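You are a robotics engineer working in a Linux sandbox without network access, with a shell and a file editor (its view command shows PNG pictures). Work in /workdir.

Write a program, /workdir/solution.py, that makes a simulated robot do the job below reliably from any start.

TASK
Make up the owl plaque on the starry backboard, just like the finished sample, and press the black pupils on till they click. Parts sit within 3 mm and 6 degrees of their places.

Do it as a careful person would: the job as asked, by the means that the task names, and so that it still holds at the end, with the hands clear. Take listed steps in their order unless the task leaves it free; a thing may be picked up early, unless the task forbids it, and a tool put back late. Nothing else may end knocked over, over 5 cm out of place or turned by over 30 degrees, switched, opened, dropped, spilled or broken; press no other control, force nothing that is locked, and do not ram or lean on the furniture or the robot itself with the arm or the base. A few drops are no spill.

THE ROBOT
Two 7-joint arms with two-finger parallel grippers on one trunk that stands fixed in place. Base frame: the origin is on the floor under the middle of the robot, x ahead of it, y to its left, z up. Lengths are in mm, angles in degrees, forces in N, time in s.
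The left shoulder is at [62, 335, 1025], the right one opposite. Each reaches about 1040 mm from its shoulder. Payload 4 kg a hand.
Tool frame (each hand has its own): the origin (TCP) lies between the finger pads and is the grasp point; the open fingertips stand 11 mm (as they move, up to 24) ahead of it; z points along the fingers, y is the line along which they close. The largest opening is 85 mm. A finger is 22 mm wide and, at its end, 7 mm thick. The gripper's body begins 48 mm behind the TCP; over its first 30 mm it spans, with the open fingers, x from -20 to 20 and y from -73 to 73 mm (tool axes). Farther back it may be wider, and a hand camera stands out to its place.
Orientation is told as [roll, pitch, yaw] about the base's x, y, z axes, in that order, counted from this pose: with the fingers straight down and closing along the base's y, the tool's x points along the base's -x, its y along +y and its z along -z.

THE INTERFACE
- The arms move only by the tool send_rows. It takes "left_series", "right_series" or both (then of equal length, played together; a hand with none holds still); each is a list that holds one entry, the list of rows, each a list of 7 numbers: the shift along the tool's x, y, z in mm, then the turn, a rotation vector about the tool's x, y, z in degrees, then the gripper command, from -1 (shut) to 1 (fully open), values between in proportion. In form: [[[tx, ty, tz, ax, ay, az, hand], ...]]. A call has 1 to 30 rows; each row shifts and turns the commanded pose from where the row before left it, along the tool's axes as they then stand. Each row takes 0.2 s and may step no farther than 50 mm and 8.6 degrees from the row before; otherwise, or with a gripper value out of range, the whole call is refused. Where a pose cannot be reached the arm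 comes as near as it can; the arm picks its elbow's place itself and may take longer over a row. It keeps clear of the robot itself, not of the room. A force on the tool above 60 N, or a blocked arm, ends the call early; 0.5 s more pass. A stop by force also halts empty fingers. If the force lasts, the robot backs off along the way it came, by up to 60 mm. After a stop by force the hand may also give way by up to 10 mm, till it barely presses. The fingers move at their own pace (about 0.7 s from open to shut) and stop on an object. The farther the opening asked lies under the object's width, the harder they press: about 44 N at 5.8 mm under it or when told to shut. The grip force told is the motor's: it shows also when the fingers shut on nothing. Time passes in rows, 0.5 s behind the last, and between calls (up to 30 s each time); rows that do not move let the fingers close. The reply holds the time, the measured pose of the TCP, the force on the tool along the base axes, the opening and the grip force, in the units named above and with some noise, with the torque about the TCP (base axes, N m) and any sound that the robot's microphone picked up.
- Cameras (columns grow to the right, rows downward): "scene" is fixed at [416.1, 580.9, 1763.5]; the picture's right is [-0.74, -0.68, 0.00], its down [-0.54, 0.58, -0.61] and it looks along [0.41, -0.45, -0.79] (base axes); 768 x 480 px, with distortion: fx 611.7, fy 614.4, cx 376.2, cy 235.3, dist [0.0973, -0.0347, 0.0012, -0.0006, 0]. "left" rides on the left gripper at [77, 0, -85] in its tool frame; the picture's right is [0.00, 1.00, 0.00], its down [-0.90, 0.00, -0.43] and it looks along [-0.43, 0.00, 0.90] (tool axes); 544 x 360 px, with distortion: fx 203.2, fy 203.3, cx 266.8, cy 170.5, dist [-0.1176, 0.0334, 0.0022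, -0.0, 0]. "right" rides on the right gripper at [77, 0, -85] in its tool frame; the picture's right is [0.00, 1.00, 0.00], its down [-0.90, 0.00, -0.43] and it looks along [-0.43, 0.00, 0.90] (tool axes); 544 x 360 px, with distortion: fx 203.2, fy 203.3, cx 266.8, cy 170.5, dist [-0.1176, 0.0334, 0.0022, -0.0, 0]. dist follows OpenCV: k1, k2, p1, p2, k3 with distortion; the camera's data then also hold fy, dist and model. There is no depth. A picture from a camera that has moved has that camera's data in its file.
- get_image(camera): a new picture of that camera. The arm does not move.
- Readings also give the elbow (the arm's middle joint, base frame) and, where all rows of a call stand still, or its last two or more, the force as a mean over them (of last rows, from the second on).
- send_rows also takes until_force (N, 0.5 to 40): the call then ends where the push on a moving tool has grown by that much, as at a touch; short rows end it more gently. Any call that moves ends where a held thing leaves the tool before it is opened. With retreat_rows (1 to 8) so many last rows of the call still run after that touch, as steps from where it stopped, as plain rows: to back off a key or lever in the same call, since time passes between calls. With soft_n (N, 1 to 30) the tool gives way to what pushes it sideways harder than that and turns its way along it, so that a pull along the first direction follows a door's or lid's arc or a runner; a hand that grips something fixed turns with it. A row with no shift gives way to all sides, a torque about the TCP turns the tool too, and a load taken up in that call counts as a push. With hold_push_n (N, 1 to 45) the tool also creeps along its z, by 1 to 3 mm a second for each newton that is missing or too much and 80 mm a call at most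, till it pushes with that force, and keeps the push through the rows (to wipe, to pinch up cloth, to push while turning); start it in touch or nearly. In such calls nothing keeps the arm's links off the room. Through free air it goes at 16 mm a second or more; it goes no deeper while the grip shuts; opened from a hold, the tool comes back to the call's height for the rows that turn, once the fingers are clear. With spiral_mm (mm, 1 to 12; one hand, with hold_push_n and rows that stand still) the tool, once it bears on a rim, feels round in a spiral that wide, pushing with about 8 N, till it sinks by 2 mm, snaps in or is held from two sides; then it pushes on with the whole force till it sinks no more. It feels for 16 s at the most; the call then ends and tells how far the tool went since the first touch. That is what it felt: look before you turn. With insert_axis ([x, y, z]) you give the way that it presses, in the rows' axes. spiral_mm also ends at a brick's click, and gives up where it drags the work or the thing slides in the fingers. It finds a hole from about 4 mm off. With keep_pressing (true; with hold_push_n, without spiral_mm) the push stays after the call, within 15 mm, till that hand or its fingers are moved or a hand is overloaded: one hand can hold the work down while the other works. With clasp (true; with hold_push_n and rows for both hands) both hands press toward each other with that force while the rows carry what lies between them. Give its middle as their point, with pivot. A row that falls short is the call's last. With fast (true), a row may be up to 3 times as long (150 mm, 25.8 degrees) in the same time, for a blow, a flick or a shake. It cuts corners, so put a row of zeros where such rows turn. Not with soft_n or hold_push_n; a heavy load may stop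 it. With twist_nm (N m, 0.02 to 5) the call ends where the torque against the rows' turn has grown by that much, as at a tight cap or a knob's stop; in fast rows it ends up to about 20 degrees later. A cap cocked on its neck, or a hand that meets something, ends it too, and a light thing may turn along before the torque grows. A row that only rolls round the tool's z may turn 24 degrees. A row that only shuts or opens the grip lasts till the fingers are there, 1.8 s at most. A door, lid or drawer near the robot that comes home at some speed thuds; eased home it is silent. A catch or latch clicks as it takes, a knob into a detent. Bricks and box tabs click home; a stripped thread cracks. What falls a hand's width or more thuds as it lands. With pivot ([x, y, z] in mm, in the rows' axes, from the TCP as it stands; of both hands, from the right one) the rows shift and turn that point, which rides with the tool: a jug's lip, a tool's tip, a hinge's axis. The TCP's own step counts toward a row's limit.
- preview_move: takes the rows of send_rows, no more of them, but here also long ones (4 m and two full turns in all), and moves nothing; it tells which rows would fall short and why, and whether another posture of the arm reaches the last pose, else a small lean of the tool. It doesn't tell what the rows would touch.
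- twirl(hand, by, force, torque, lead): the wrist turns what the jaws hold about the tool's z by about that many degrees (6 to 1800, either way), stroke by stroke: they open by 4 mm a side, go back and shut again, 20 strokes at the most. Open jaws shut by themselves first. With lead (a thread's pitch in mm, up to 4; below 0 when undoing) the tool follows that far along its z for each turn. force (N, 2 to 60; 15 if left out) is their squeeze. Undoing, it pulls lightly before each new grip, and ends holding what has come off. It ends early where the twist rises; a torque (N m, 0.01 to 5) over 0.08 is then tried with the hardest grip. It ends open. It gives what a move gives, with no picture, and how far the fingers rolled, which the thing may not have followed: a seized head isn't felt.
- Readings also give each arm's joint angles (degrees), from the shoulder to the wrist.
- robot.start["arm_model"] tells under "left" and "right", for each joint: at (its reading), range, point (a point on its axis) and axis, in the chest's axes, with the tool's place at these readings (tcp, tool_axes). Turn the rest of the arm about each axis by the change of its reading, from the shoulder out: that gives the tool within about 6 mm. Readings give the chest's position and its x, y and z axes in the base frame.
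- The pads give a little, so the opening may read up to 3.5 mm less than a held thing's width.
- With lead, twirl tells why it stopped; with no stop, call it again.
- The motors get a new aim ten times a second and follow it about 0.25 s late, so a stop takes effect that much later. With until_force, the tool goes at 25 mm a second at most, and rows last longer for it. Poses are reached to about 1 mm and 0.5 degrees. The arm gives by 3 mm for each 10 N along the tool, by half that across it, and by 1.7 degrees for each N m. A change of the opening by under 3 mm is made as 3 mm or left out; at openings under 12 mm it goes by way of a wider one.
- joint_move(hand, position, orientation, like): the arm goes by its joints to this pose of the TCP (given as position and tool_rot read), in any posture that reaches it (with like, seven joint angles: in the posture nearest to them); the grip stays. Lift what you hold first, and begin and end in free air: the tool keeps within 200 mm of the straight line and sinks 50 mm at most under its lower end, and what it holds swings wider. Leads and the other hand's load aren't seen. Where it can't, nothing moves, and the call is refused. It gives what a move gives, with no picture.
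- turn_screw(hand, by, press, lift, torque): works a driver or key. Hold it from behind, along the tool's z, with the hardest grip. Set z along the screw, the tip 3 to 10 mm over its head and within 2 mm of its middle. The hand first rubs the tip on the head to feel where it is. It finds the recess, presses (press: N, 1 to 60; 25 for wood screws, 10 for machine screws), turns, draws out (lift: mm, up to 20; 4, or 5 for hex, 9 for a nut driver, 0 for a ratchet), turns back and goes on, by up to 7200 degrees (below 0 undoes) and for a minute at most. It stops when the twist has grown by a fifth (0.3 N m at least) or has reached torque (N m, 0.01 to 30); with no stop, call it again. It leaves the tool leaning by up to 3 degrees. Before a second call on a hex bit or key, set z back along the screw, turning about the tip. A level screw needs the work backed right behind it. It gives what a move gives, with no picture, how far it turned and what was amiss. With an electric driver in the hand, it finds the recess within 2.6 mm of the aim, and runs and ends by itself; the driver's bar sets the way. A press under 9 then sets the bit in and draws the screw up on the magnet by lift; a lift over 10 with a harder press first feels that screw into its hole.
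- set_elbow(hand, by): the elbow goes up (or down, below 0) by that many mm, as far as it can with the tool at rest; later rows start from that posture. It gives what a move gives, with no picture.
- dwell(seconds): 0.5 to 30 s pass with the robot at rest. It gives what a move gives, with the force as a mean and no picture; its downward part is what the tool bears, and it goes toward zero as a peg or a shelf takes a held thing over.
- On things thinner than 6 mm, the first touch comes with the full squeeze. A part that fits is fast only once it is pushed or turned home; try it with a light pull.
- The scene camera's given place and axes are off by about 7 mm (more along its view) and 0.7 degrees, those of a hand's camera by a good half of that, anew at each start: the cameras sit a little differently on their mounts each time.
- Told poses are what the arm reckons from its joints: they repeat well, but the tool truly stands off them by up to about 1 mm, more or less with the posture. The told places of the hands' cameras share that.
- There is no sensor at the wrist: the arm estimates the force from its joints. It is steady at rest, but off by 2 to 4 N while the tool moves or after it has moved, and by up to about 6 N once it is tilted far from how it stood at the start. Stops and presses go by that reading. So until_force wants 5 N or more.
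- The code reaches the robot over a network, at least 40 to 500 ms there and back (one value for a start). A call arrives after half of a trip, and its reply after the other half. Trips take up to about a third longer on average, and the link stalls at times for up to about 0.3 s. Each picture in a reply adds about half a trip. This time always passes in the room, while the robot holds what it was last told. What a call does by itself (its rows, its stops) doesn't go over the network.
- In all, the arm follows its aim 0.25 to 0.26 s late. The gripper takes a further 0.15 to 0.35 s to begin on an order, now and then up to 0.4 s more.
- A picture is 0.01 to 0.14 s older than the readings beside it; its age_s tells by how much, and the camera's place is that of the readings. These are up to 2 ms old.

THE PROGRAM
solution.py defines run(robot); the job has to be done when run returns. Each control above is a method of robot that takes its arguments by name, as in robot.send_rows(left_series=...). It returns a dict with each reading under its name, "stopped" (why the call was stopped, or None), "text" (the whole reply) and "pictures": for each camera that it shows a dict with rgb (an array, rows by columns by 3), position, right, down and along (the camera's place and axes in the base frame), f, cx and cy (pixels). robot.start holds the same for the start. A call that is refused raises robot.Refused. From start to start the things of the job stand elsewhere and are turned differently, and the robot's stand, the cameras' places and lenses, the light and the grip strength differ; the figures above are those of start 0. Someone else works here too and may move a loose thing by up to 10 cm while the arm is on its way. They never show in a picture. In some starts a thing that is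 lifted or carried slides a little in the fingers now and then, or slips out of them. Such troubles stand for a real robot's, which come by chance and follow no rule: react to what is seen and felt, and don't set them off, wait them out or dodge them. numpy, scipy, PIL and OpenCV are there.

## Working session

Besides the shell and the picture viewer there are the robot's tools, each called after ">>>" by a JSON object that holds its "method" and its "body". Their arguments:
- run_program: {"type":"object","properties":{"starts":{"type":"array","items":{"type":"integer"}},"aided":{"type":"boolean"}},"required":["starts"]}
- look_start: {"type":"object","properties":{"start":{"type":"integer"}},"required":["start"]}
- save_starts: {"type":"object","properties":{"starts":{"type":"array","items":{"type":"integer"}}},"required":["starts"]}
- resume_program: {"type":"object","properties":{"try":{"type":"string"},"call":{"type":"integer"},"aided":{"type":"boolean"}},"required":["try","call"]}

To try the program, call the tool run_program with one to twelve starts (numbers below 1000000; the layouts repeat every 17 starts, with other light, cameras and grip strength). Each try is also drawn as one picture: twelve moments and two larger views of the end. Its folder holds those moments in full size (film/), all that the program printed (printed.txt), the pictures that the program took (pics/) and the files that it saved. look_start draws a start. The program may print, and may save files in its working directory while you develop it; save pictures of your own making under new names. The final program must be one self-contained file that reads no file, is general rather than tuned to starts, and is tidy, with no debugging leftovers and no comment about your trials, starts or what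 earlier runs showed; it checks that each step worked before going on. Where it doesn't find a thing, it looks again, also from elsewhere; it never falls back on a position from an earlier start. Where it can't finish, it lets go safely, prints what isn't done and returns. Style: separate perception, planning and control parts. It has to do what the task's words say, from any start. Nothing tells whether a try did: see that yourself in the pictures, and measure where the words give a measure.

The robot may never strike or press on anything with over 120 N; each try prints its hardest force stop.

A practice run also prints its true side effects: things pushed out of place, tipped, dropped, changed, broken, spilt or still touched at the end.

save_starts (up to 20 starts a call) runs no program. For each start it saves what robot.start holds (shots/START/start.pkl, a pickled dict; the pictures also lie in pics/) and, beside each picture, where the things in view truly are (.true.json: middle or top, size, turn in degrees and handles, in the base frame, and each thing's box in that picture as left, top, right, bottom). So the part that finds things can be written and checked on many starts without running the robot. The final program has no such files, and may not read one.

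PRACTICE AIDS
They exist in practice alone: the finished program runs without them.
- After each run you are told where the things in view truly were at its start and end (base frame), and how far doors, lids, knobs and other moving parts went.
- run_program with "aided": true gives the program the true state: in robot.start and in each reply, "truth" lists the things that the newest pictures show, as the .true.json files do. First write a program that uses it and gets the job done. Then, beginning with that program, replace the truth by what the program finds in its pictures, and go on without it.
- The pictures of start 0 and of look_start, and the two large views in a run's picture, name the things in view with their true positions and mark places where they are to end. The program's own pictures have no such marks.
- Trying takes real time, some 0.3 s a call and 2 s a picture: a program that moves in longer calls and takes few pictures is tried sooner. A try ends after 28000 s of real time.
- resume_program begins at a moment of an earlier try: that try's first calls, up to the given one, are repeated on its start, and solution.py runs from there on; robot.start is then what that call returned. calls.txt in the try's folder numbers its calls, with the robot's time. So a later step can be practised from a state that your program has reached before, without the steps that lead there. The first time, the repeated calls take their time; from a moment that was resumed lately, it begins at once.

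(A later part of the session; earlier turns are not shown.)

```bash
cd /workdir && ls && cat build.sh && wc -l src/*.py && cat exp4.py | tail -60
```

```text
ba1.py
ba2.py
build.sh
col.py
dev.py
devhooks.py
devtail.py
exp1.py
exp2.py
exp3.py
exp4.py
final.py
lib0.py
lib1.py
mock.py
off.py
or1.py
or2.py
pics
pu.py
runs
sh1.py
shots
solution.py
src
src_v1
start0
t1.py
t10.py
t2.py
t3.py
t4.py
t5.py
t6.py
t7.py
t8.py
t9.py
v
#!/bin/sh
cd /workdir; cat src/[a-z]_*.py > final.py
if [ "$1" = final ]; then cp final.py solution.py; else { cat final.py; python3 - <<'P'
print(open('/workdir/devtail.py').read().replace("exec(open('/workdir/devhooks.py').read())",open('/workdir/devhooks.py').read()))
P
} > solution.py; fi
python3 -c "import solution" && wc -l final.py
  297 src/a_models.py
  457 src/b_perception.py
  366 src/c_planning.py
  148 src/d_control.py
  468 src/e_job.py
 1736 total
import numpy as np
from scipy.spatial.transform import Rotation
def run(robot):
    S={'r':robot.start}
    def pos(): return np.array(S['r']['left_position'])
    def rot(): return Rotation.from_euler('xyz',S['r']['left_tool_rot'],degrees=True).as_matrix()*[-1,1,-1]
    def go(d,n=1,**k):
        S['r']=robot.send_rows(left_series=[[[*map(float,rot().T@np.array(d)/n),0,0,0,-1]]*n+([[0,0,0,0,0,0,-1]] if not k else [])],**k)
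    def tr(): return [(x['centre'][:2],x['yaw']) for x in S['r'].get('truth',[]) if 'backboard' in x['name']]
    top=pos()[2]; ref=pos()[:2].copy()
    def spiral(mm):
        t=S['r']['t']; S['r']=robot.send_rows(left_series=[[[0,0,0,0,0,0,-1]]*2],hold_push_n=10,spiral_mm=mm,insert_axis=[float(c) for c in -rot()[2]])
        r=S['r']; print('  spiral',mm,'%.1fs'%(r['t']-t),'xy',np.round(pos()[:2]-ref,1),'h %.1f'%(pos()[2]-top),r['left_wrist_force'],tr(),(r['stopped'] or '')[:150],r['text'].split('chest axes')[1].split('\n',1)[1:] )
    spiral(2)
    for k,(dx,dy) in enumerate([(0,0),(.8,0),(-.8,0),(0,.8),(0,-.8),(1.5,0),(-1.5,0),(0,1.5),(0,-1.5),(1.8,1.8),(-1.8,-1.8)]):
        if pos()[2]<top-6: ref=pos()[:2].copy()
        go([0,0,top+3-pos()[2]],4)
        for _ in range(5):
            e=np.r_[ref+[dx,dy],top+2.5]-pos()
            if np.linalg.norm(e[:2])<.3: break
            go(e)
        pre=pos()[:2]-ref; go([0,0,-22],11,until_force=6)
        print((dx,dy),'pre',np.round(pre,1),'at',np.round(pos()[:2]-ref,1),'h %.1f'%(pos()[2]-top),'w',S['r']['left_grip_width'])
        if S['r']['left_grip_width']<30: return
        if pos()[2]>top-6: spiral(2 if k%2 else 3)
```

```bash
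cd /workdir && cat src/a_models.py src/d_control.py
```

```text
"""Makes up the owl plaque: sets every part on its pegs and presses the pupils home.

Lengths are in mm, angles in degrees, forces in N. A pose is a 4 x 4 matrix.
The file has five sections: models, perception, planning, control and the job.
"""
from collections import Counter
from copy import copy
from dataclasses import dataclass, field
from functools import cached_property
from itertools import product

import cv2
import numpy as np
from numpy.linalg import inv, norm
from scipy.optimize import least_squares
from scipy.spatial.transform import Rotation

# ======================================================================================
# Models: poses, the hand, the parts and the plaque
# ======================================================================================


def frame(x=0.0, y=0.0, z=0.0, yaw=0.0):
    """A level pose."""
    c, s = np.cos(np.radians(yaw)), np.sin(np.radians(yaw))
    return np.array([[c, -s, 0, x], [s, c, 0, y], [0, 0, 1, z], [0, 0, 0, 1.0]])


def twist(step):
    """The pose given by a shift and a rotation vector."""
    pose = np.eye(4)
    pose[:3, :3] = cv2.Rodrigues(np.radians(np.asarray(step[3:6], float)))[0]
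    pose[:3, 3] = step[:3]
    return pose


def untwist(pose):
    """The shift and rotation vector of a pose."""
    return np.r_[pose[:3, 3], Rotation.from_matrix(pose[:3, :3]).as_rotvec(degrees=True)]


def apply(pose, points):
    return np.asarray(points, float) @ pose[:3, :3].T + pose[:3, 3]


def raised(pose, height):
    return frame(z=height) @ pose


def yaw_of(pose):
    return np.degrees(np.arctan2(pose[1, 0], pose[0, 0]))


def lean_of(pose):
    """The angle between a pose's z axis and the vertical."""
    return np.degrees(np.arccos(np.clip(pose[2, 2], -1, 1)))


def levelled(pose, z):
    return frame(pose[0, 3], pose[1, 3], z, yaw_of(pose))


def wrap(angle, period=360.0):
    return (angle + period / 2) % period - period / 2


def gap(a, b):
    """The level distance between two poses."""
    return norm(a[:2, 3] - b[:2, 3])


def at_height(points, z):
    return np.c_[points, np.full(len(points), float(z))]


def tool_pose(position, heading, tilt=0.0):
    """The fingers down, the camera's side toward heading, and leaning that way by tilt."""
    return frame(*position, heading) @ twist([0, 0, 0, 0, -tilt, 0]) @ np.diag([1.0, -1, -1, 1])


def heading_and_tilt(tool):
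    return wrap(np.degrees(np.arctan2(tool[1, 1], tool[0, 1])) + 90), np.degrees(np.arcsin(tool[2, 0]))


# ---- The hand, in its tool frame ----

FULL_OPENING = 85.0
PAD_HALF_WIDTH = 11.0
PAD_THICKNESS = 7.5


def fingertip(opening):
    """How far the fingertips stand ahead of the TCP: the fingers swing on 57.5 mm links."""
    return np.sqrt(57.49 ** 2 - (37 - (FULL_OPENING - opening) / 2) ** 2) - 33


def box(xs, ys, zs):
    return np.array(list(product(xs, ys, zs)), float)


def hand_solids(opening):
    """The corners of convex solids that make up the hand: two pads, two linkages, the palm."""
    half, tip = opening / 2, fingertip(opening)
    pad = np.vstack([box((-PAD_HALF_WIDTH, PAD_HALF_WIDTH), (half, half + PAD_THICKNESS), (tip - 38, tip)),
                     box((-7, 7), (half + 13,), (tip - 38, tip - 18))])
    linkage = np.vstack([box((-17, 17), (half + 2, half + 13), (tip - 42,)),
                         box((-13, 13), (half + 29,), (tip - 47,)),
                         box((-19, 19), (6, 58 + half / 3), (-80,))])
    mirror = [1, -1, 1]
    return [pad, pad * mirror, linkage, linkage * mirror, box((-22, 22), (-42, 42), (-100, -50))]


# ---- The parts; each frame lies in the underside, midway between the holes ----

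THICKNESS = 9.0
HOLE_RADIUS = 3.4


def oval(x, y, rx, ry=None, count=72):
    turn = np.linspace(0, 2 * np.pi, count, endpoint=False)
    return np.c_[x + rx * np.cos(turn), y + (ry or rx) * np.sin(turn)]


def hull(*point_sets):
    return cv2.convexHull(np.vstack(point_sets).astype(np.float32))[:, 0].astype(float)


def slab(x0, x1, y0, y1, radius=0.05):
    return hull(*[oval(x, y, radius) for x in (x0 + radius, x1 - radius) for y in (y0 + radius, y1 - radius)])


def mirrored(*pieces):
    return [*pieces, *[hull(piece * [-1, 1]) for piece in pieces]]


def rim(polygon, spacing):
    """Evenly spaced points and outward normals round a convex polygon, without its sharp corners."""
    closed = np.vstack([polygon, polygon[:1]])
    run = np.r_[0, np.cumsum(norm(np.diff(closed, axis=0), axis=1))]
    count = max(8, round(run[-1] / spacing))
    stations = (np.arange(count) + 0.5) * run[-1] / count

    def point(shift):
        return np.stack([np.interp((stations + shift) % run[-1], run, closed[:, i]) for i in (0, 1)], 1)

    chord = point(0.8) - point(-0.8)
    smooth = norm(chord, axis=1) > 1.55
    normals = np.c_[chord[:, 1], -chord[:, 0]] / norm(chord, axis=1)[:, None]
    return point(0)[smooth], normals[smooth]


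def depth_in(polygon, points):
    """How far points lie inside a convex polygon; negative outside."""
    contour = polygon.astype(np.float32)
    return np.array([cv2.pointPolygonTest(contour, (float(x), float(y)), True) for x, y in points])


@dataclass
class Grip:
    """Where the fingers may close on a part: the middle, the line's angle and the width."""
    x: float
    y: float
    angle: float
    width: float
    cost: float = 0.0
    height: float = 0.0


@dataclass(eq=False)
class Kind:
    """A flat part: convex pieces, holes through it and pegs (outline, top) standing on it."""
    name: str
    colour: str
    pieces: list
    holes: list = field(default_factory=list)
    grips: list = field(default_factory=list)
    period: float = 360.0
    pegs: list = field(default_factory=list)
    dome: list = field(default_factory=list)

    @property
    def height(self):
        return self.dome[-1][1] if self.dome else THICKNESS

    @cached_property
    def radius(self):
        return norm(np.vstack(self.pieces), axis=1).max()

    @cached_property
    def solids(self):
        """The corners of the convex solids that make up the part, without its pegs."""
        cap = [at_height(oval(0, 0, radius), z) for radius, z in self.dome]
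        return [np.vstack([at_height(piece, 0), at_height(piece, THICKNESS), *cap]) for piece in self.pieces]

    @cached_property
    def edges(self):
        """Points on the top face's edges, normals out of the wood, and which of them rim a hole."""
        found = []
        for piece in self.pieces:
            points, normals = rim(piece, np.clip(self.radius / 20, 1.2, 4))
            free = np.ones(len(points), bool)
            for other in self.pieces:
                if other is not piece:
                    free &= depth_in(other, points + 0.3 * normals) < -0.8
            found.append(np.c_[points, normals, np.zeros(len(points))][free])
        for hole in self.holes:
            points, normals = rim(hole, 1.2)
            found.append(np.c_[points, -normals, np.ones(len(points))])
        found = np.vstack(found)
        return at_height(found[:, :2], THICKNESS), at_height(found[:, 2:4], 0), found[:, 4] > 0

    @cached_property
    def footprint(self):
        """A grid of points that covers the underside."""
        line = np.arange(-self.radius, self.radius, np.clip(self.radius / 10, 1.5, 6))
        grid = np.array(list(product(line, line)))
        inside = np.max([depth_in(piece, grid) for piece in self.pieces], axis=0) > 0
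        return at_height(grid[inside], 0)


def bores(*centres):
    return [oval(x, y, HOLE_RADIUS) for x, y in centres]


def dowels(height, *centres):
    return [(oval(x, y, 3.0, count=12), THICKNESS + height) for x, y in centres]


def round_grips(width):
    return [Grip(0, 0, angle, width) for angle in range(0, 180, 15)]


BOARD = Kind("backboard", "blue", [slab(-75, 75, -100.25, 99.75, 14)], pegs=[
    *dowels(24.5, (-22, 47), (22, 47)),
    *dowels(20, (0, -20.3), (0, -38.3), (-17, -81.5), (17, -81.5)),
    *dowels(11, (-45.05, -13.45), (45.05, -13.45), (-48.45, -37.25), (48.45, -37.25))])
BRANCH = Kind("branch", "green", [slab(-66, 66, -9, 9, 8.99)], bores((-17, 0), (17, 0)),
              [Grip(0, 0, 90, 18)], period=180)
BODY = Kind("body", "brown", [oval(0, 0, 29, 39)], bores((0, -9), (0, 9)),
            [Grip(0, 0, 0, 58), Grip(0, 0, 90, 78, cost=4)], period=180)
HEAD = Kind("head", "brown",
            [slab(-48, 48, -34, 23, 24), *mirrored(hull([(44.4, 11.5), (19.7, 23), (25, 10)], oval(44.1, 35.5, 1.5)))],
            bores((-22, 0), (22, 0)),
            [Grip(0, -5.5, 90, 57), Grip(0, -22, 0, 5, cost=5, height=THICKNESS),
             Grip(0, -22, 90, 5, cost=5, height=THICKNESS)],
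            pegs=[(slab(-2.5, 2.5, -24.5, -19.5), 20.0)])
WING = Kind("wing", "teal", [hull(oval(0, 6, 13, 26), oval(0, -35.7, 2.1))], bores((0, -12), (0, 12)),
            [Grip(0, 6, 0, 26)])
FEET = Kind("feet", "brown",
            [slab(-10, 10, -5.3, 5.3),
             *mirrored(slab(5.5, 28.5, -6, 6), *[oval(x, y, 4.5) for x in (10, 17, 24) for y in (-6, 6)])],
            bores((-17, 0), (17, 0)),
            [Grip(0, 0, 0, 57), Grip(0, 0, 90, 21, cost=1)], period=180)
HEART = Kind("heart", "pink", mirrored(hull(oval(9.6, 10.6, 13), oval(0, -21.6, 2))), bores((0, -9), (0, 9)),
             [Grip(3.3, 6.1, 35.7, 41.6), Grip(-3.3, 6.1, -35.7, 41.6), Grip(0, 10.6, 0, 45.2, cost=1)])
BEAK = Kind("beak", "brown", [hull(*[oval(x, y, 1) for x, y in ((0, 10.4), (-8.2, 0.9), (8.2, 0.9), (0, -14.2))])],
            [slab(-2.9, 2.9, -2.9, 2.9)],
            [Grip(1.9, -2.5, 28.5, 16.4), Grip(-1.9, -2.5, -28.5, 16.4), Grip(0, 0.9, 0, 18.4, cost=2)])
EYE = Kind("eye disc", "white", [oval(0, 0, 19)], bores((0, 0)), round_grips(38), period=0)
PUPIL = Kind("pupil", "black", [oval(0, 0, 8.8)], [], round_grips(18), period=0,
             dome=[(6.5, 10.8), (3.5, 11.7), (0.5, 12.0)])

STARS = at_height([
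    (28.39, 82.31), (-17.54, 75.1), (52.26, 73.19), (32.42, 70.97), (48.44, 60.82), (-57.44, 56.15),
    (15.54, 55.65), (58.15, 54.03), (-57.33, 48.17), (51.32, 41.17), (27.24, 37.98), (-51.68, 37.14),
    (-27.97, 33.93), (24.76, 24.03), (-61.76, 23.77), (48.31, 19.38), (8.57, 18.18), (-56.13, 12.03),
    (-15.05, -3.28), (-39.59, -8.67), (34.88, -12.58), (54.2, -15.96), (-9.6, -16.25), (64.23, -23.01),
    (-40.51, -24.29), (-29.8, -27.66), (45.57, -29.3), (-64.93, -38.49), (64.35, -38.64), (-27.87, -44.88),
    (-44.14, -45.81), (-9.83, -47.94), (-3.94, -50.62), (39.68, -53.65), (25.3, -59.28), (-0.88, -64.65),
    (-39.54, -66.4), (32.93, -84.33), (-68.81, -87.58)], THICKNESS)


@dataclass(eq=False)
class Place:
    """Where a part belongs on the backboard, how far the pegs rise above it, and what must be there first."""
    name: str
    kind: Kind
    pose: np.ndarray
    peg_length: float
    needs: tuple = ()


PLACES = [
    Place("left wing", WING, frame(-46.75, -25.35, 9, -8.1), 11),
    Place("right wing", WING, frame(46.75, -25.35, 9, 8.1), 11),
    Place("branch", BRANCH, frame(0, -81.5, 9), 20),
    Place("head", HEAD, frame(0, 47, 9), 24.5),
    Place("body", BODY, frame(0, -29.3, 9), 20, ("left wing", "right wing")),
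    Place("feet", FEET, frame(0, -81.5, 18), 11, ("branch",)),
    Place("heart", HEART, frame(0, -29.3, 18), 11, ("body",)),
    Place("beak", BEAK, frame(0, 24.95, 18), 11, ("head",)),
    Place("left eye disc", EYE, frame(-22, 47, 18), 15.5, ("head",)),
    Place("right eye disc", EYE, frame(22, 47, 18), 15.5, ("head",)),
    Place("left pupil", PUPIL, frame(-22, 47, 27), 6.5, ("left eye disc",)),
    Place("right pupil", PUPIL, frame(22, 47, 27), 6.5, ("right eye disc",)),
]
KINDS = sorted(dict.fromkeys(place.kind for place in PLACES), key=lambda kind: -kind.radius)


# ======================================================================================
# Control: one arm with its gripper and camera
# ======================================================================================

USUAL_TABLE_HEIGHT = 760.0
TOUCH_FORCE = 6.0
GIVE = 1.2  # mm for each N, with the arm stretched out


class Setback(Exception):
    """A step did not work; it may be tried again."""


@dataclass
class Load:
    """A part in the fingers: the planned hold, the part's pose in the tool's frame and the opening."""
    part: Part
    hold: Hold
    pose: np.ndarray
    width: float

    @property
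    def actual_hold(self):
        return Hold(self.hold.side, self.width, inv(self.pose), 0)


class Arm:
    """Moves one arm. Its poses count z from the table's top, whose height it finds by touch."""

    def __init__(self, robot, side):
        self.robot, self.side = robot, side
        self.outward = 1 if side == "left" else -1
        self.reply = robot.start
        self.table_height = USUAL_TABLE_HEIGHT
        self.command = 1.0
        self.load = None
        self.clicks = 0
        self.told_mount = inv(self.told_pose) @ camera_pose(robot.start["pictures"][side])
        self.mount = self.told_mount
        self.shoulder = np.add(robot.start["chest position"], robot.start["arm_model"][side]["point"][1])

    def read(self, name):
        return self.reply[f"{self.side}_{name}"]

    @property
    def told_pose(self):
        pose = np.eye(4)
        pose[:3, :3] = Rotation.from_euler("xyz", self.read("tool_rot"), degrees=True).as_matrix() * [-1, 1, -1]
        pose[:3, 3] = self.read("position")
        return pose

    @property
    def pose(self):
        return raised(self.told_pose, -self.table_height)

    @property
    def opening(self):
        return self.read("grip_width")

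    @property
    def holding(self):
        return self.load is not None and self.opening > self.load.width - 2.5

    @property
    def reach(self):
        return Reach(self.shoulder - [0, 0, self.table_height])

    def turn_to(self, goal):
        """The change of heading to a goal that keeps the last joint off its stops."""
        by_joint = -self.outward * self.read("joint angles")[6]
        winding = by_joint + wrap(self.reach.winding(self.pose) - by_joint)
        bearing_change = self.reach.bearing(goal[:3, 3]) - self.reach.bearing(self.pose[:3, 3])
        return self.reach.winding(goal) - winding + bearing_change

    def follow(self, poses, **options):
        """Goes through poses, the first being where the tool is. Tells whether something stopped it."""
        rows = [[*map(float, untwist(inv(a) @ b)), self.command] for a, b in zip(poses, poses[1:])]
        for first in range(0, len(rows), 30):
            self.reply = self.robot.send_rows(**{f"{self.side}_series": [rows[first:first + 30]]}, **options)
            self.clicks += any(word in str(self.reply.get("heard")) for word in ("snap", "click"))
            if self.load and (not self.holding or "left the tool" in str(self.reply["stopped"])):
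                self.load.width = np.inf
                raise Setback(f"the {self.load.part.kind.name} slipped out of the fingers")
            if self.reply["stopped"]:
                return True
        return False

    def move(self, *goals, step=40.0):
        """Goes through free air, in straight lines from goal to goal."""
        poses = [self.pose]
        for goal in goals:
            turn = self.turn_to(goal) - (self.turn_to(poses[-1]) if len(poses) > 1 else 0)
            poses += between(poses[-1], goal, turn, step, 8)[1:] + [goal]
        if self.follow(poses):
            raise Setback(f"the {self.side} arm was stopped: {self.reply['stopped']}")
        if norm(self.pose[:3, 3] - goals[-1][:3, 3]) > 12:
            raise Setback(f"the {self.side} arm fell short of its goal")

    def settle(self, goal, tolerance=0.3):
        """Nudges the tool till its fingertips stand over a goal, against the friction of the joints."""
        for attempt in range(8):
            miss = apply(goal, (0, 0, 20)) - apply(self.pose, (0, 0, 20))
            twisted = abs(wrap(heading_and_tilt(goal)[0] - heading_and_tilt(self.pose)[0]))
            if max(norm(miss[:2]), abs(miss[2]) / 3, twisted / 1.5) < tolerance + 0.05 * attempt:
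                return
            self.move(goal, step=15)

    def lower(self, depth, force=TOUCH_FORCE, step=2.5):
        """Goes straight down by depth at the most, and leaves no push behind. Tells whether it touched."""
        goal = raised(self.pose, -depth)
        if self.follow(between(self.pose, goal, 0, step, 8), until_force=force):
            return True
        held_back = self.pose[2, 3] - goal[2, 3]
        if held_back > 2:
            self.follow([self.pose, raised(self.pose, held_back)])
        return held_back > 2

    def press(self, way, force):
        """Goes down a way and on against the arm's give, till it pushes with a force."""
        self.lower(max(way, 0) + 2 + GIVE * force, force, step=2)

    def feel_for_hole(self, force):
        """Pushes down and feels round in a small spiral till the held part sinks."""
        down = -self.pose[2, :3]
        self.follow([self.pose] * 3, hold_push_n=force, spiral_mm=3, insert_axis=[float(c) for c in down])

    def rise(self, height, step=20.0):
        self.move(raised(self.pose, min(height, self.reach.headroom(self.pose))), step=step)

    def aim_grip(self, opening):
        """Sets the opening that the fingers go to during the next rows."""
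        self.command = float(np.clip(2 * opening / FULL_OPENING - 1, -1, 1))

    def grip(self, opening):
        self.aim_grip(opening)
        self.follow([self.pose, self.pose])

    def shoot(self):
        return self.robot.get_image(camera=self.side)["pictures"][self.side], self.opening

    def view(self, shot):
        picture, opening = shot
        return View(picture, raised(camera_pose(picture) @ inv(self.told_mount), -self.table_height), self.mount, opening)

    def look(self):
        return self.view(self.shoot())
```

```bash
cd /workdir && cat src/b_perception.py
```

```text
# ======================================================================================
# Perception: colour masks, finding and fitting parts, the backboard, calibration
# ======================================================================================

ON_TABLE = (20, 20, 0.5, 0.1, 0.1, 20)
ANYHOW = (20, 20, 8, 12, 12, 20)


def disc(radius):
    return cv2.getStructuringElement(cv2.MORPH_ELLIPSE, (2 * radius + 1, 2 * radius + 1))


def camera_pose(picture):
    """The camera's pose as the robot tells it."""
    u, _, vt = np.linalg.svd(np.array([picture[axis] for axis in ("right", "down", "along")], float).T)
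    pose = np.eye(4)
    pose[:3, :3], pose[:3, 3] = u @ vt, picture["position"]
    return pose


class View:
    """A hand camera's picture, with the tool's pose and opening and the camera's mount on the tool."""

    def __init__(self, picture, tool, mount, opening):
        self.rgb = picture["rgb"]
        self.focal = np.array([picture["f"], picture["fy"]], float)
        self.centre = np.array([picture["cx"], picture["cy"]], float)
        self.dist = np.array(picture["dist"], float)
        self.size = np.array(self.rgb.shape[1::-1])
        self.tool, self.mount, self.opening = tool, mount, opening

    @property
    def camera(self):
        return self.tool @ self.mount

    def project(self, points):
        local = apply(inv(self.camera), points)
        depth = np.maximum(local[..., 2], 1.0)
        x, y = local[..., 0] / depth, local[..., 1] / depth
        r2 = np.minimum(x * x + y * y, 4.0)
        k1, k2, p1, p2, k3 = self.dist
        radial = 1 + r2 * (k1 + r2 * (k2 + r2 * k3))
        bent = np.stack([x * radial + 2 * p1 * x * y + p2 * (r2 + 2 * x * x),
                         y * radial + 2 * p2 * x * y + p1 * (r2 + 2 * y * y)], -1)
        return np.clip(bent * self.focal + self.centre, -4000, 4000)

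    def on_plane(self, pixels, z):
        """Where the rays through pixels meet a level plane."""
        bent = (np.reshape(pixels, (-1, 1, 2)) - self.centre) / self.focal
        flat = cv2.undistortPointsIter(bent, np.eye(3), self.dist, None, None, (3, 30, 1e-9))[:, 0]
        rays = at_height(flat, 1) @ self.camera[:3, :3].T
        origin = self.camera[:3, 3]
        return origin + rays * ((z - origin[2]) / np.minimum(rays[:, 2], -1e-3))[:, None]

    def sample(self, image, pixels):
        """Interpolated values at a list or a grid of pixels; zero outside the picture."""
        grid = np.float32(pixels if pixels.ndim == 3 else pixels[None])
        values = cv2.remap(image, grid, None, cv2.INTER_LINEAR)
        return values if pixels.ndim == 3 else values[0]

    def shadow_of(self, solids, pose, margin=0):
        """The pixels that convex solids cover."""
        mask = np.zeros(self.rgb.shape[:2], np.uint8)
        for solid in solids:
            outline = hull(self.project(apply(pose, solid)))
            cv2.fillConvexPoly(mask, np.int32(np.round(outline * 8)), 1, shift=3)
        return cv2.dilate(mask, np.ones((2 * margin + 1, 2 * margin + 1), np.uint8)).astype(np.float32)

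    @cached_property
    def unhidden(self):
        """1 where the hand does not hide the scene."""
        solids = hand_solids(self.opening)
        return (1 - self.shadow_of(solids[:2], self.tool, 1)) * (1 - self.shadow_of(solids[2:], self.tool, 4))

    @cached_property
    def smooth(self):
        return cv2.GaussianBlur(self.rgb.astype(np.float32), (0, 0), 0.6)

    @cached_property
    def masks(self):
        """A mask for each colour. Brown is told from the yellow cloth by the cloth's own hue."""
        hue, saturation, value = cv2.split(cv2.cvtColor(self.smooth / 255, cv2.COLOR_RGB2HSV))
        lit = value > 0.2
        yellow = (hue > 34) & (hue < 66) & (saturation > 0.35) & (value > 0.4)
        chroma = saturation * value
        cloth, cloth_saturation, cloth_value = (
            np.median([hue[yellow], saturation[yellow], value[yellow]], axis=1) if yellow.any() else (48, 0.6, 0.8))
        border = (cloth + 25) / 2

        def hued(low, high, least):
            return ((hue - low) % 360 < high - low) & (saturation > least) & lit

        masks = {"cloth": hued(border, cloth + 16, 0.6 * cloth_saturation),
                 "brown": hued(10, border, 0.4 * cloth_saturation),
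                 "green": hued(cloth + 20, 140, 0.22), "teal": hued(145, 202, 0.2), "blue": hued(203, 245, 0.3),
                 "pink": hued(-45, 12, 0.1) & (value > 0.4), "white": (saturation < 0.4 * cloth_saturation) & (value > 0.55),
                 "black": (value < 0.75 * cloth_value) & (chroma < 0.4 * cloth_saturation * cloth_value)}
        for colour in ("teal", "black"):
            masks[colour] = cv2.morphologyEx(np.uint8(masks[colour]), cv2.MORPH_CLOSE, np.ones((5, 5), np.uint8))
        return {colour: np.float32(mask) * self.unhidden for colour, mask in masks.items()}

    def behind(self, things):
        """This view, with all that some (kind, pose) cover counted as hidden."""
        view = copy(self)
        for kind, pose in things:
            view.unhidden = view.unhidden * (1 - self.shadow_of(kind.solids, pose, 2))
        return view

    def unexplained(self, things):
        """This view, with the own colour of some (kind, pose) wiped from the masks where they lie."""
        view = copy(self)
        view.masks = dict(self.masks)
        tints = self.smooth / (norm(self.smooth, axis=2, keepdims=True) + 1)
        for kind, pose in things:
            own = self.shadow_of(kind.solids, pose, 3) * self.masks[kind.colour] > 0
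            if own.any() and kind.colour == "brown":
                own &= norm(tints - np.median(tints[own], axis=0), axis=2) < 0.11
            view.masks[kind.colour] = view.masks[kind.colour] * ~own
        return view

    def share_seen(self, kind, pose):
        """The share of a part's top face that the picture would show."""
        return self.sample(self.unhidden, self.project(apply(raised(pose, THICKNESS), kind.footprint))).mean()

    def share_of(self, colour, kind, pose):
        """The share of a part's top face, as far as the picture would show it, that has a colour."""
        pixels = self.project(apply(raised(pose, THICKNESS), kind.footprint))
        return self.sample(self.masks[colour], pixels).sum() / max(self.sample(self.unhidden, pixels).sum(), 1)

    @cached_property
    def stars(self):
        """The middles of small bright dots on blue, to a fraction of a pixel."""
        grey = self.rgb.mean(axis=2)
        glow = np.float32(grey - cv2.medianBlur(np.uint8(grey), 11))
        soft = cv2.GaussianBlur(glow, (0, 0), 0.8)
        peaks = (soft == cv2.dilate(soft, np.ones((5, 5)))) & (soft > 12)
        peaks[:5] = peaks[-5:] = peaks[:, :5] = peaks[:, -5:] = False
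        dy, dx = np.mgrid[-5:6, -5:6]
        core = np.hypot(dx, dy) < 4
        ring = ~core & (np.hypot(dx, dy) < 5.6)
        found = []
        for v, u in zip(*np.nonzero(peaks)):
            window = np.s_[v - 5:v + 6, u - 5:u + 6]
            if self.masks["blue"][window][ring].mean() < 0.95 or self.rgb[v, u, 2] < 0.8 * self.rgb[v, u, 0]:
                continue
            if np.abs(glow[window][ring]).max() < 0.35 * glow[v, u]:
                weight = np.clip(glow[window] - 0.15 * glow[v, u], 0, None) * core
                found.append([u + (weight * dx).sum() / weight.sum(), v + (weight * dy).sum() / weight.sum()])
        return np.reshape(found, (-1, 2))


@dataclass
class Sighting:
    """A pose read from a picture, with a score from 0 to 1 for how well it explains the picture."""
    pose: np.ndarray
    score: float


def by_score(sighting):
    return sighting.score


def match_outline(view, kind, spot, reach, z):
    """Slides and turns a part's outline over the rectified colour mask; gives the best few turns."""
    cell = np.clip(kind.radius / 22, 0.8, 3.0)
    camera = view.camera[:3, 3]
    flank = (camera[:2] - spot) * THICKNESS / (camera[2] - z)
    ring_cells = int(np.ceil(5 / cell))
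    half = int((kind.radius + norm(flank)) / cell) + ring_cells + 2
    span = half + int(reach / cell)
    line = np.arange(-span, span + 1) * cell
    pixels = view.project(np.stack(np.broadcast_arrays(spot[0] + line[None], spot[1] + line[:, None], z + THICKNESS), -1))
    colour = view.sample(view.masks[kind.colour], pixels)
    around = 0.5 * (view.sample(view.masks["cloth"] - view.unhidden, pixels) - colour) if z == 0 else -colour
    found = []
    for yaw in np.arange(0, kind.period or 1, np.clip(400 / kind.radius, 4, 12)):
        top, whole = np.zeros((2, 2 * half + 1, 2 * half + 1), np.uint8)
        for piece in kind.pieces:
            outline = piece @ frame(yaw=yaw)[:2, :2].T
            cv2.fillConvexPoly(top, np.int32((outline * 0.96 / cell + half) * 16), 1, shift=4)
            cv2.fillConvexPoly(whole, np.int32((hull(outline, outline + flank) / cell + half) * 16), 1, shift=4)
        ring = cv2.dilate(whole, disc(ring_cells)) - whole
        scores = (cv2.matchTemplate(colour, np.float32(top / top.sum()), cv2.TM_CCORR)
                  + cv2.matchTemplate(around, np.float32(ring / ring.sum()), cv2.TM_CCORR))
        _, score, _, corner = cv2.minMaxLoc(scores)
        found.append(Sighting(frame(*(spot + (np.array(corner) + half - span) * cell), z, yaw), score))
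    scores = np.array([sighting.score for sighting in found])
    peaks = (scores >= np.roll(scores, 1)) & (scores >= np.roll(scores, -1)) & (scores > scores.max() - 0.12)
    return [found[i] for i in np.argsort(-scores) if peaks[i]][:4]


def blob_matches(view, kind, z):
    """For each blob of a part's colour, rough sightings of the part lying level at height z."""
    count, _, stats, middles = cv2.connectedComponentsWithStats(np.uint8(view.masks[kind.colour]))
    area = cv2.contourArea(np.float32(hull(*kind.pieces)))
    for label in range(1, count):
        spot, right, below = view.on_plane(middles[label] + np.array([[0, 0], [1, 0], [0, 1]]), z + THICKNESS)
        pixel_area = abs(np.cross(right - spot, below - spot)[2])
        blob_area = stats[label, cv2.CC_STAT_AREA] * pixel_area
        if pixel_area < 9 and 0.35 * area < blob_area < 20 * area:
            reach = 0.4 * kind.radius + 3 + np.sqrt(max(blob_area - 1.8 * area, 0))
            yield [rough for rough in match_outline(view, kind, spot[:2], reach, z) if rough.score > 0.45]


def detect(view, kind):
    """Sightings of a kind of part lying flat on the cloth, the best first."""
    found = []
    for matches in filter(None, blob_matches(view, kind, 0)):
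        fits = [fit([view], kind, rough.pose, reaches=(4, 2.5, 1.5)) for rough in matches]
        tries = [Sighting(fine.pose, rough.score * fine.score) for rough, fine in zip(matches, fits)]
        found.append(max(tries, key=by_score))
    return sorted(found, key=by_score, reverse=True)


def locate(views, kind, near):
    """Sightings, from views of several sides, of a part that may lie on or lean against other things."""
    found = []
    for view, z in product(views, (1, 12, 24)):
        for rough in (rough for matches in blob_matches(view, kind, z) for rough in matches):
            if gap(rough.pose, near) < 170:
                alone = fit([view], kind, rough.pose, ANYHOW)
                found.append(fit(views, kind, alone.pose, ANYHOW, reaches=(9, 7, 5, 4, 2.5, 1.5)))
    found = [sighting for sighting in found if -4 < sighting.pose[2, 3] < 45 and lean_of(sighting.pose) < 45]
    return sorted(found, key=by_score, reverse=True)


def expected_edges(view, kind, pose):
    """A part's edge points; in the picture, their outward normals and the width of the flank beyond
    them; and how far each can be trusted."""
    if kind.dome:
        corners = kind.solids[0]
        pixels = view.project(apply(pose, corners))
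        order = cv2.convexHull(np.float32(pixels), returnPoints=False)[:, 0]
        chords = np.roll(pixels[order], -1, axis=0) - pixels[order]
        lengths = norm(chords, axis=1)
        points = (corners[order] + np.roll(corners[order], -1, axis=0)) / 2
        across = np.c_[chords[:, 1], -chords[:, 0]] / lengths[:, None]
        return points, across, np.zeros(len(points)), np.clip(lengths, 0.3, 2)
    points, normals, on_hole = kind.edges
    pixels = view.project(apply(pose, points))
    along = view.project(apply(pose, points + 0.1 * np.cross([0, 0, 1], normals))) - pixels
    across = np.c_[-along[:, 1], along[:, 0]] / norm(along, axis=1)[:, None]
    flank = ((view.project(apply(pose, points * [1, 1, 0])) - pixels) * across).sum(axis=1)
    trust = np.where(on_hole, 2.0, np.where((flank > 0.3) & (flank < 2.5), 0.15, 1.0))
    return points, across, np.where(on_hole, 0, flank), trust


def find_edges(view, kind, pose, pixels, normals, reach):
    """For each edge point: how far along its normal the face's colour ends (NaN if nowhere)."""
    face = view.project(apply(pose @ frame(z=THICKNESS), kind.footprint))
    face = face[view.sample(view.masks[kind.colour] * view.unhidden, face) > 0.9]
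    if len(face) < 5:
        return np.full(len(pixels), np.nan)
    face_colour = np.median(view.sample(view.smooth, face), axis=0)
    offsets = np.arange(-reach - 2.5, reach + 1.6, 0.5)
    profile = view.sample(view.smooth, pixels[:, None] + offsets[None, :, None] * normals[:, None])
    slope = norm(profile[:, 2:] - profile[:, :-2], axis=2)[:, 3:]
    before, here, after = slope[:, :-2], slope[:, 1:-1], slope[:, 2:]
    at = offsets[5:-2]
    inside = profile[:, 1:len(at) + 1]
    shade = np.clip((inside @ face_colour) / (face_colour @ face_colour), *((0.1, 2.5) if kind.dome else (0.85, 1.15)))
    likeness = np.exp(-(norm(inside - shade[..., None] * face_colour, axis=2) / 35) ** 2)
    merit = np.where((here >= before) & (here > after) & (here > 6), np.sqrt(np.minimum(here, 40)), 0)
    merit *= likeness * np.exp(-0.5 * (at / reach) ** 2)
    rows, best = np.arange(len(pixels)), merit.argmax(axis=1)
    before, here, after = before[rows, best], here[rows, best], after[rows, best]
    found = at[best] + 0.25 * (before - after) / np.minimum(before - 2 * here + after, -1e-6)
    return np.where(merit[rows, best] > 0.5, found, np.nan)


def match_stars(view, pose, tolerance):
    """The pattern's stars that have a dot in the picture, and those dots."""
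    if not len(view.stars):
        return STARS[:0], view.stars
    distances = norm(view.project(apply(pose, STARS))[:, None] - view.stars[None], axis=2)
    paired = distances.min(axis=0) < tolerance
    return STARS[distances.argmin(axis=0)[paired]], view.stars[paired]


def pixel_motion(view, poses, points):
    """Points' pixels at the first pose, and how they move toward each of the other poses."""
    pixels, *moved = (view.project(apply(pose, points)) for pose in poses)
    return pixels, np.stack(moved, -1) - pixels[..., None]


def edge_terms(view, kind, poses, reach):
    """For each edge point in view: its error in pixels (NaN if it is not found), its trust and its slopes."""
    points, normals, flank, trust = expected_edges(view, kind, poses[0])
    pixels, motion = pixel_motion(view, poses, points)
    offsets = find_edges(view, kind, poses[0], pixels, normals, reach)
    offsets = np.where((flank > 1.5) & (offsets > flank / 2), offsets - flank, offsets)
    seen = np.minimum(*(view.sample(view.unhidden, pixels + out * normals) for out in (-2, 1))) > 0.99
    return np.c_[offsets, trust, np.einsum("ij,ijk->ik", normals, motion)][seen]


def star_terms(view, poses, reach):
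    """For each coordinate of the stars in view: its error in pixels and its slopes."""
    stars, dots = match_stars(view, poses[0], reach + 0.5)
    pixels, motion = pixel_motion(view, poses, stars)
    return np.c_[(dots - pixels).ravel(), motion.reshape(-1, 6)]


def fit(views, kind, start, spread=ON_TABLE, axes=None, reaches=(6, 4, 2.5, 1.5)):
    """Refines a pose by the part's edges (and the backboard's stars), sought within ever fewer pixels.

    spread tells how far the pose may differ from start, along and about the given axes.
    A seventh unknown is how far blur shifts all edges outward.
    """
    axes = start if axes is None else axes
    stiffness = 1 / np.r_[spread, 0.25] ** 2
    state, score, nudge = np.zeros(7), 0.0, 0.01

    def posed(step):
        return axes @ twist(step) @ inv(axes) @ start

    for reach in reaches:
        poses = [posed(state), *(posed(state + nudge * unit) for unit in np.eye(7)[:6])]
        seen = np.vstack([edge_terms(view, kind, poses, reach) for view in views])
        edges = seen[np.isfinite(seen[:, 0])]
        if len(edges) < 8:
            return Sighting(posed(state), 0.0)
        errors, trust = edges[:, 0] - state[6], edges[:, 1]
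        jacobian = np.c_[edges[:, 2:] / nudge, np.ones(len(edges))]
        weights = trust * min(1, 30 * len(views) / trust.sum()) / 0.35 ** 2
        if kind is BOARD:
            stars = np.vstack([star_terms(view, poses, reach) for view in views])
            errors = np.r_[errors, stars[:, 0]]
            jacobian = np.vstack([jacobian, np.c_[stars[:, 1:] / nudge, np.zeros(len(stars))]])
            weights = np.r_[weights / 2, np.full(len(stars), 1 / 0.15 ** 2)]
        step = np.zeros(7)
        for scale in np.array([1, 0.5, 0.3, 0.25]) * reach:
            robust = weights / (1 + ((errors - jacobian @ step) / scale) ** 2)
            step = np.linalg.solve(jacobian.T @ (robust[:, None] * jacobian) + np.diag(stiffness),
                                   jacobian.T @ (robust * errors) - stiffness * state)
        state = state + step
        agrees = np.abs(errors - jacobian @ step)[:len(edges)] < 0.8
        score = trust[agrees].sum() / seen[:, 1].sum()
    return Sighting(posed(state), score)


def recognise_board(view):
    """The backboard's pose from its pattern of stars alone, or None."""
    if len(view.stars) < 6:
        return None
    dots = view.on_plane(view.stars, THICKNESS) @ [1, 1j, 0]
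    stars = STARS @ [1, 1j, 0]
    nearness = np.zeros((480, 480), np.float32)
    nearness[np.int32(np.round(2 * stars.imag + 240)), np.int32(np.round(2 * stars.real + 240))] = 1
    nearness = np.exp(-(cv2.distanceTransform(np.uint8(nearness == 0), cv2.DIST_L2, 5) / 3) ** 2)
    first, second = np.nonzero(~np.eye(len(stars), dtype=bool))
    best_votes, best = 0, None
    for i in range(min(len(dots), 20)):
        j = np.argsort(np.abs(dots - dots[i]))[2 * len(dots) // 3]
        turns = (stars[second] - stars[first]) / (dots[j] - dots[i])
        fitting = np.abs(np.abs(turns) - 1) < 0.12
        mapped = stars[first[fitting], None] + turns[fitting, None] * (dots - dots[i])
        rows, columns = (np.int32(np.clip(2 * part + 240.5, 0, 479)) for part in (mapped.imag, mapped.real))
        votes = nearness[rows, columns].sum(axis=1)
        if len(votes) and votes.max() > best_votes:
            best_votes, best = votes.max(), mapped[votes.argmax()]
    if best_votes < max(5, 0.4 * len(dots)):
        return None
    distances = np.abs(best[:, None] - stars[None])
    paired = distances.min(axis=1) < 2
    points, pixels = STARS[distances.argmin(axis=1)[paired]], view.stars[paired]
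    turn, shift = np.polyfit(points @ [1, 1j, 0], dots[paired], 1)
    solved = least_squares(lambda p: (view.project(apply(frame(*p), points)) - pixels).ravel(),
                           [shift.real, shift.imag, 0, np.degrees(np.angle(turn))], loss="soft_l1")
    return frame(*solved.x)


def calibrate(views, boards):
    """A camera's true mount, the backboard's pose and the misfit in pixels, from views of the stars."""
    mount = views[0].mount
    pairs = [match_stars(view, board, 2.5) for view, board in zip(views, boards)]

    def errors(p):
        board = frame(p[6], p[7], 0, p[8])
        for view in views:
            view.mount = mount @ twist(p[:6])
        misses = [(view.project(apply(board, stars)) - dots).ravel() for view, (stars, dots) in zip(views, pairs)]
        return np.concatenate([*misses, p[:3] / 10, p[3:6] / 0.15])

    solved = least_squares(errors, [0] * 6 + [*boards[0][:2, 3], yaw_of(boards[0])], loss="soft_l1")
    misfit = np.sqrt(np.mean(errors(solved.x) ** 2))
    return views[0].mount, frame(*solved.x[6:8], 0, solved.x[8]), misfit


class Raster:
    """Values on a grid over the table."""
    ORIGIN, EXTENT = np.array([250.0, -760.0]), np.array([840.0, 1520.0])

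    def __init__(self, cell, values=None):
        self.cell = cell
        self.values = np.zeros(np.int32(self.EXTENT / cell)[::-1], np.float32) if values is None else np.float32(values)

    def centres(self):
        rows, columns = np.indices(self.values.shape)
        return self.ORIGIN + np.stack([columns, rows], -1) * self.cell

    def at(self, points):
        index = np.clip(np.int32((points[..., :2] - self.ORIGIN) / self.cell + 0.5), 0, np.array(self.values.shape[::-1]) - 1)
        return self.values[index[..., 1], index[..., 0]]

    def paint(self, outline, value):
        cv2.fillConvexPoly(self.values, np.int32((outline[:, :2] - self.ORIGIN) / self.cell * 16), float(value), shift=4)

    def grown(self, margin):
        return Raster(self.cell, cv2.dilate(self.values, disc(round(margin / self.cell))))


def map_clutter(views, known):
    """Maps where the cloth is bare, and how high the other things on it may stand at the most.

    Space is free where some view sees the cloth, or a known (kind, pose), through it. What is left
    counts as filled if it is in view and grows out of a covered patch of the table.
    """
    grid = Raster(8.0)
    centres = grid.centres()
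    clear = [np.maximum.reduce([view.masks["cloth"], *[view.shadow_of(kind.solids, pose, 4) * view.unhidden
                                                       for kind, pose in known]]) for view in views]
    clear = [cv2.medianBlur(mask, 3) for mask in clear]

    def witnesses(masks, z):
        points = np.dstack([centres, np.full(centres.shape[:2], z)])
        return sum(view.sample(mask, view.project(points)) > 0.9 for view, mask in zip(views, masks))

    _, labels, stats, _ = cv2.connectedComponentsWithStats(np.uint8(witnesses(clear, 0) > 0), connectivity=4)
    bare = labels == 1 + np.argmax(stats[1:, cv2.CC_STAT_AREA])
    grid.paint(hull(centres[bare]), 1)
    filled = covered = (cv2.erode(grid.values, disc(3)) > 0) & ~bare
    overhang = cv2.dilate(np.uint8(covered), disc(2)) > 0
    heights = np.where(covered, 10.0, 0.0)
    for z in np.arange(10.0, 210, 10):
        filled = (cv2.dilate(np.uint8(filled), disc(1)) > 0) & overhang & (witnesses(clear, z) == 0)
        heights[filled & (witnesses([view.unhidden for view in views], z) > 0)] = z + 10
    return Raster(grid.cell, bare), Raster(grid.cell, heights)


def agreed_sightings(views, kind):
    """Sightings of a kind, scored by how well all views of the same spot agree; the best first."""
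    seen = [detect(view, kind) for view in views]
    scored = []
    for candidate in sorted((s for some in seen for s in some), key=by_score, reverse=True):
        if any(gap(candidate.pose, other.pose) < 20 for other in scored):
            continue
        votes = []
        for view, some in zip(views, seen):
            if view.share_seen(kind, candidate.pose) > 0.9:
                weight = norm(view.camera[:3, 3] - candidate.pose[:3, 3]) ** -6
                votes.append((max([s.score for s in some if gap(s.pose, candidate.pose) < 20], default=0), weight))
        if votes:
            scores, weights = np.transpose(votes)
            scored.append(Sighting(levelled(candidate.pose, 0), np.average(scores, weights=weights)))
    return sorted(scored, key=by_score, reverse=True)
```

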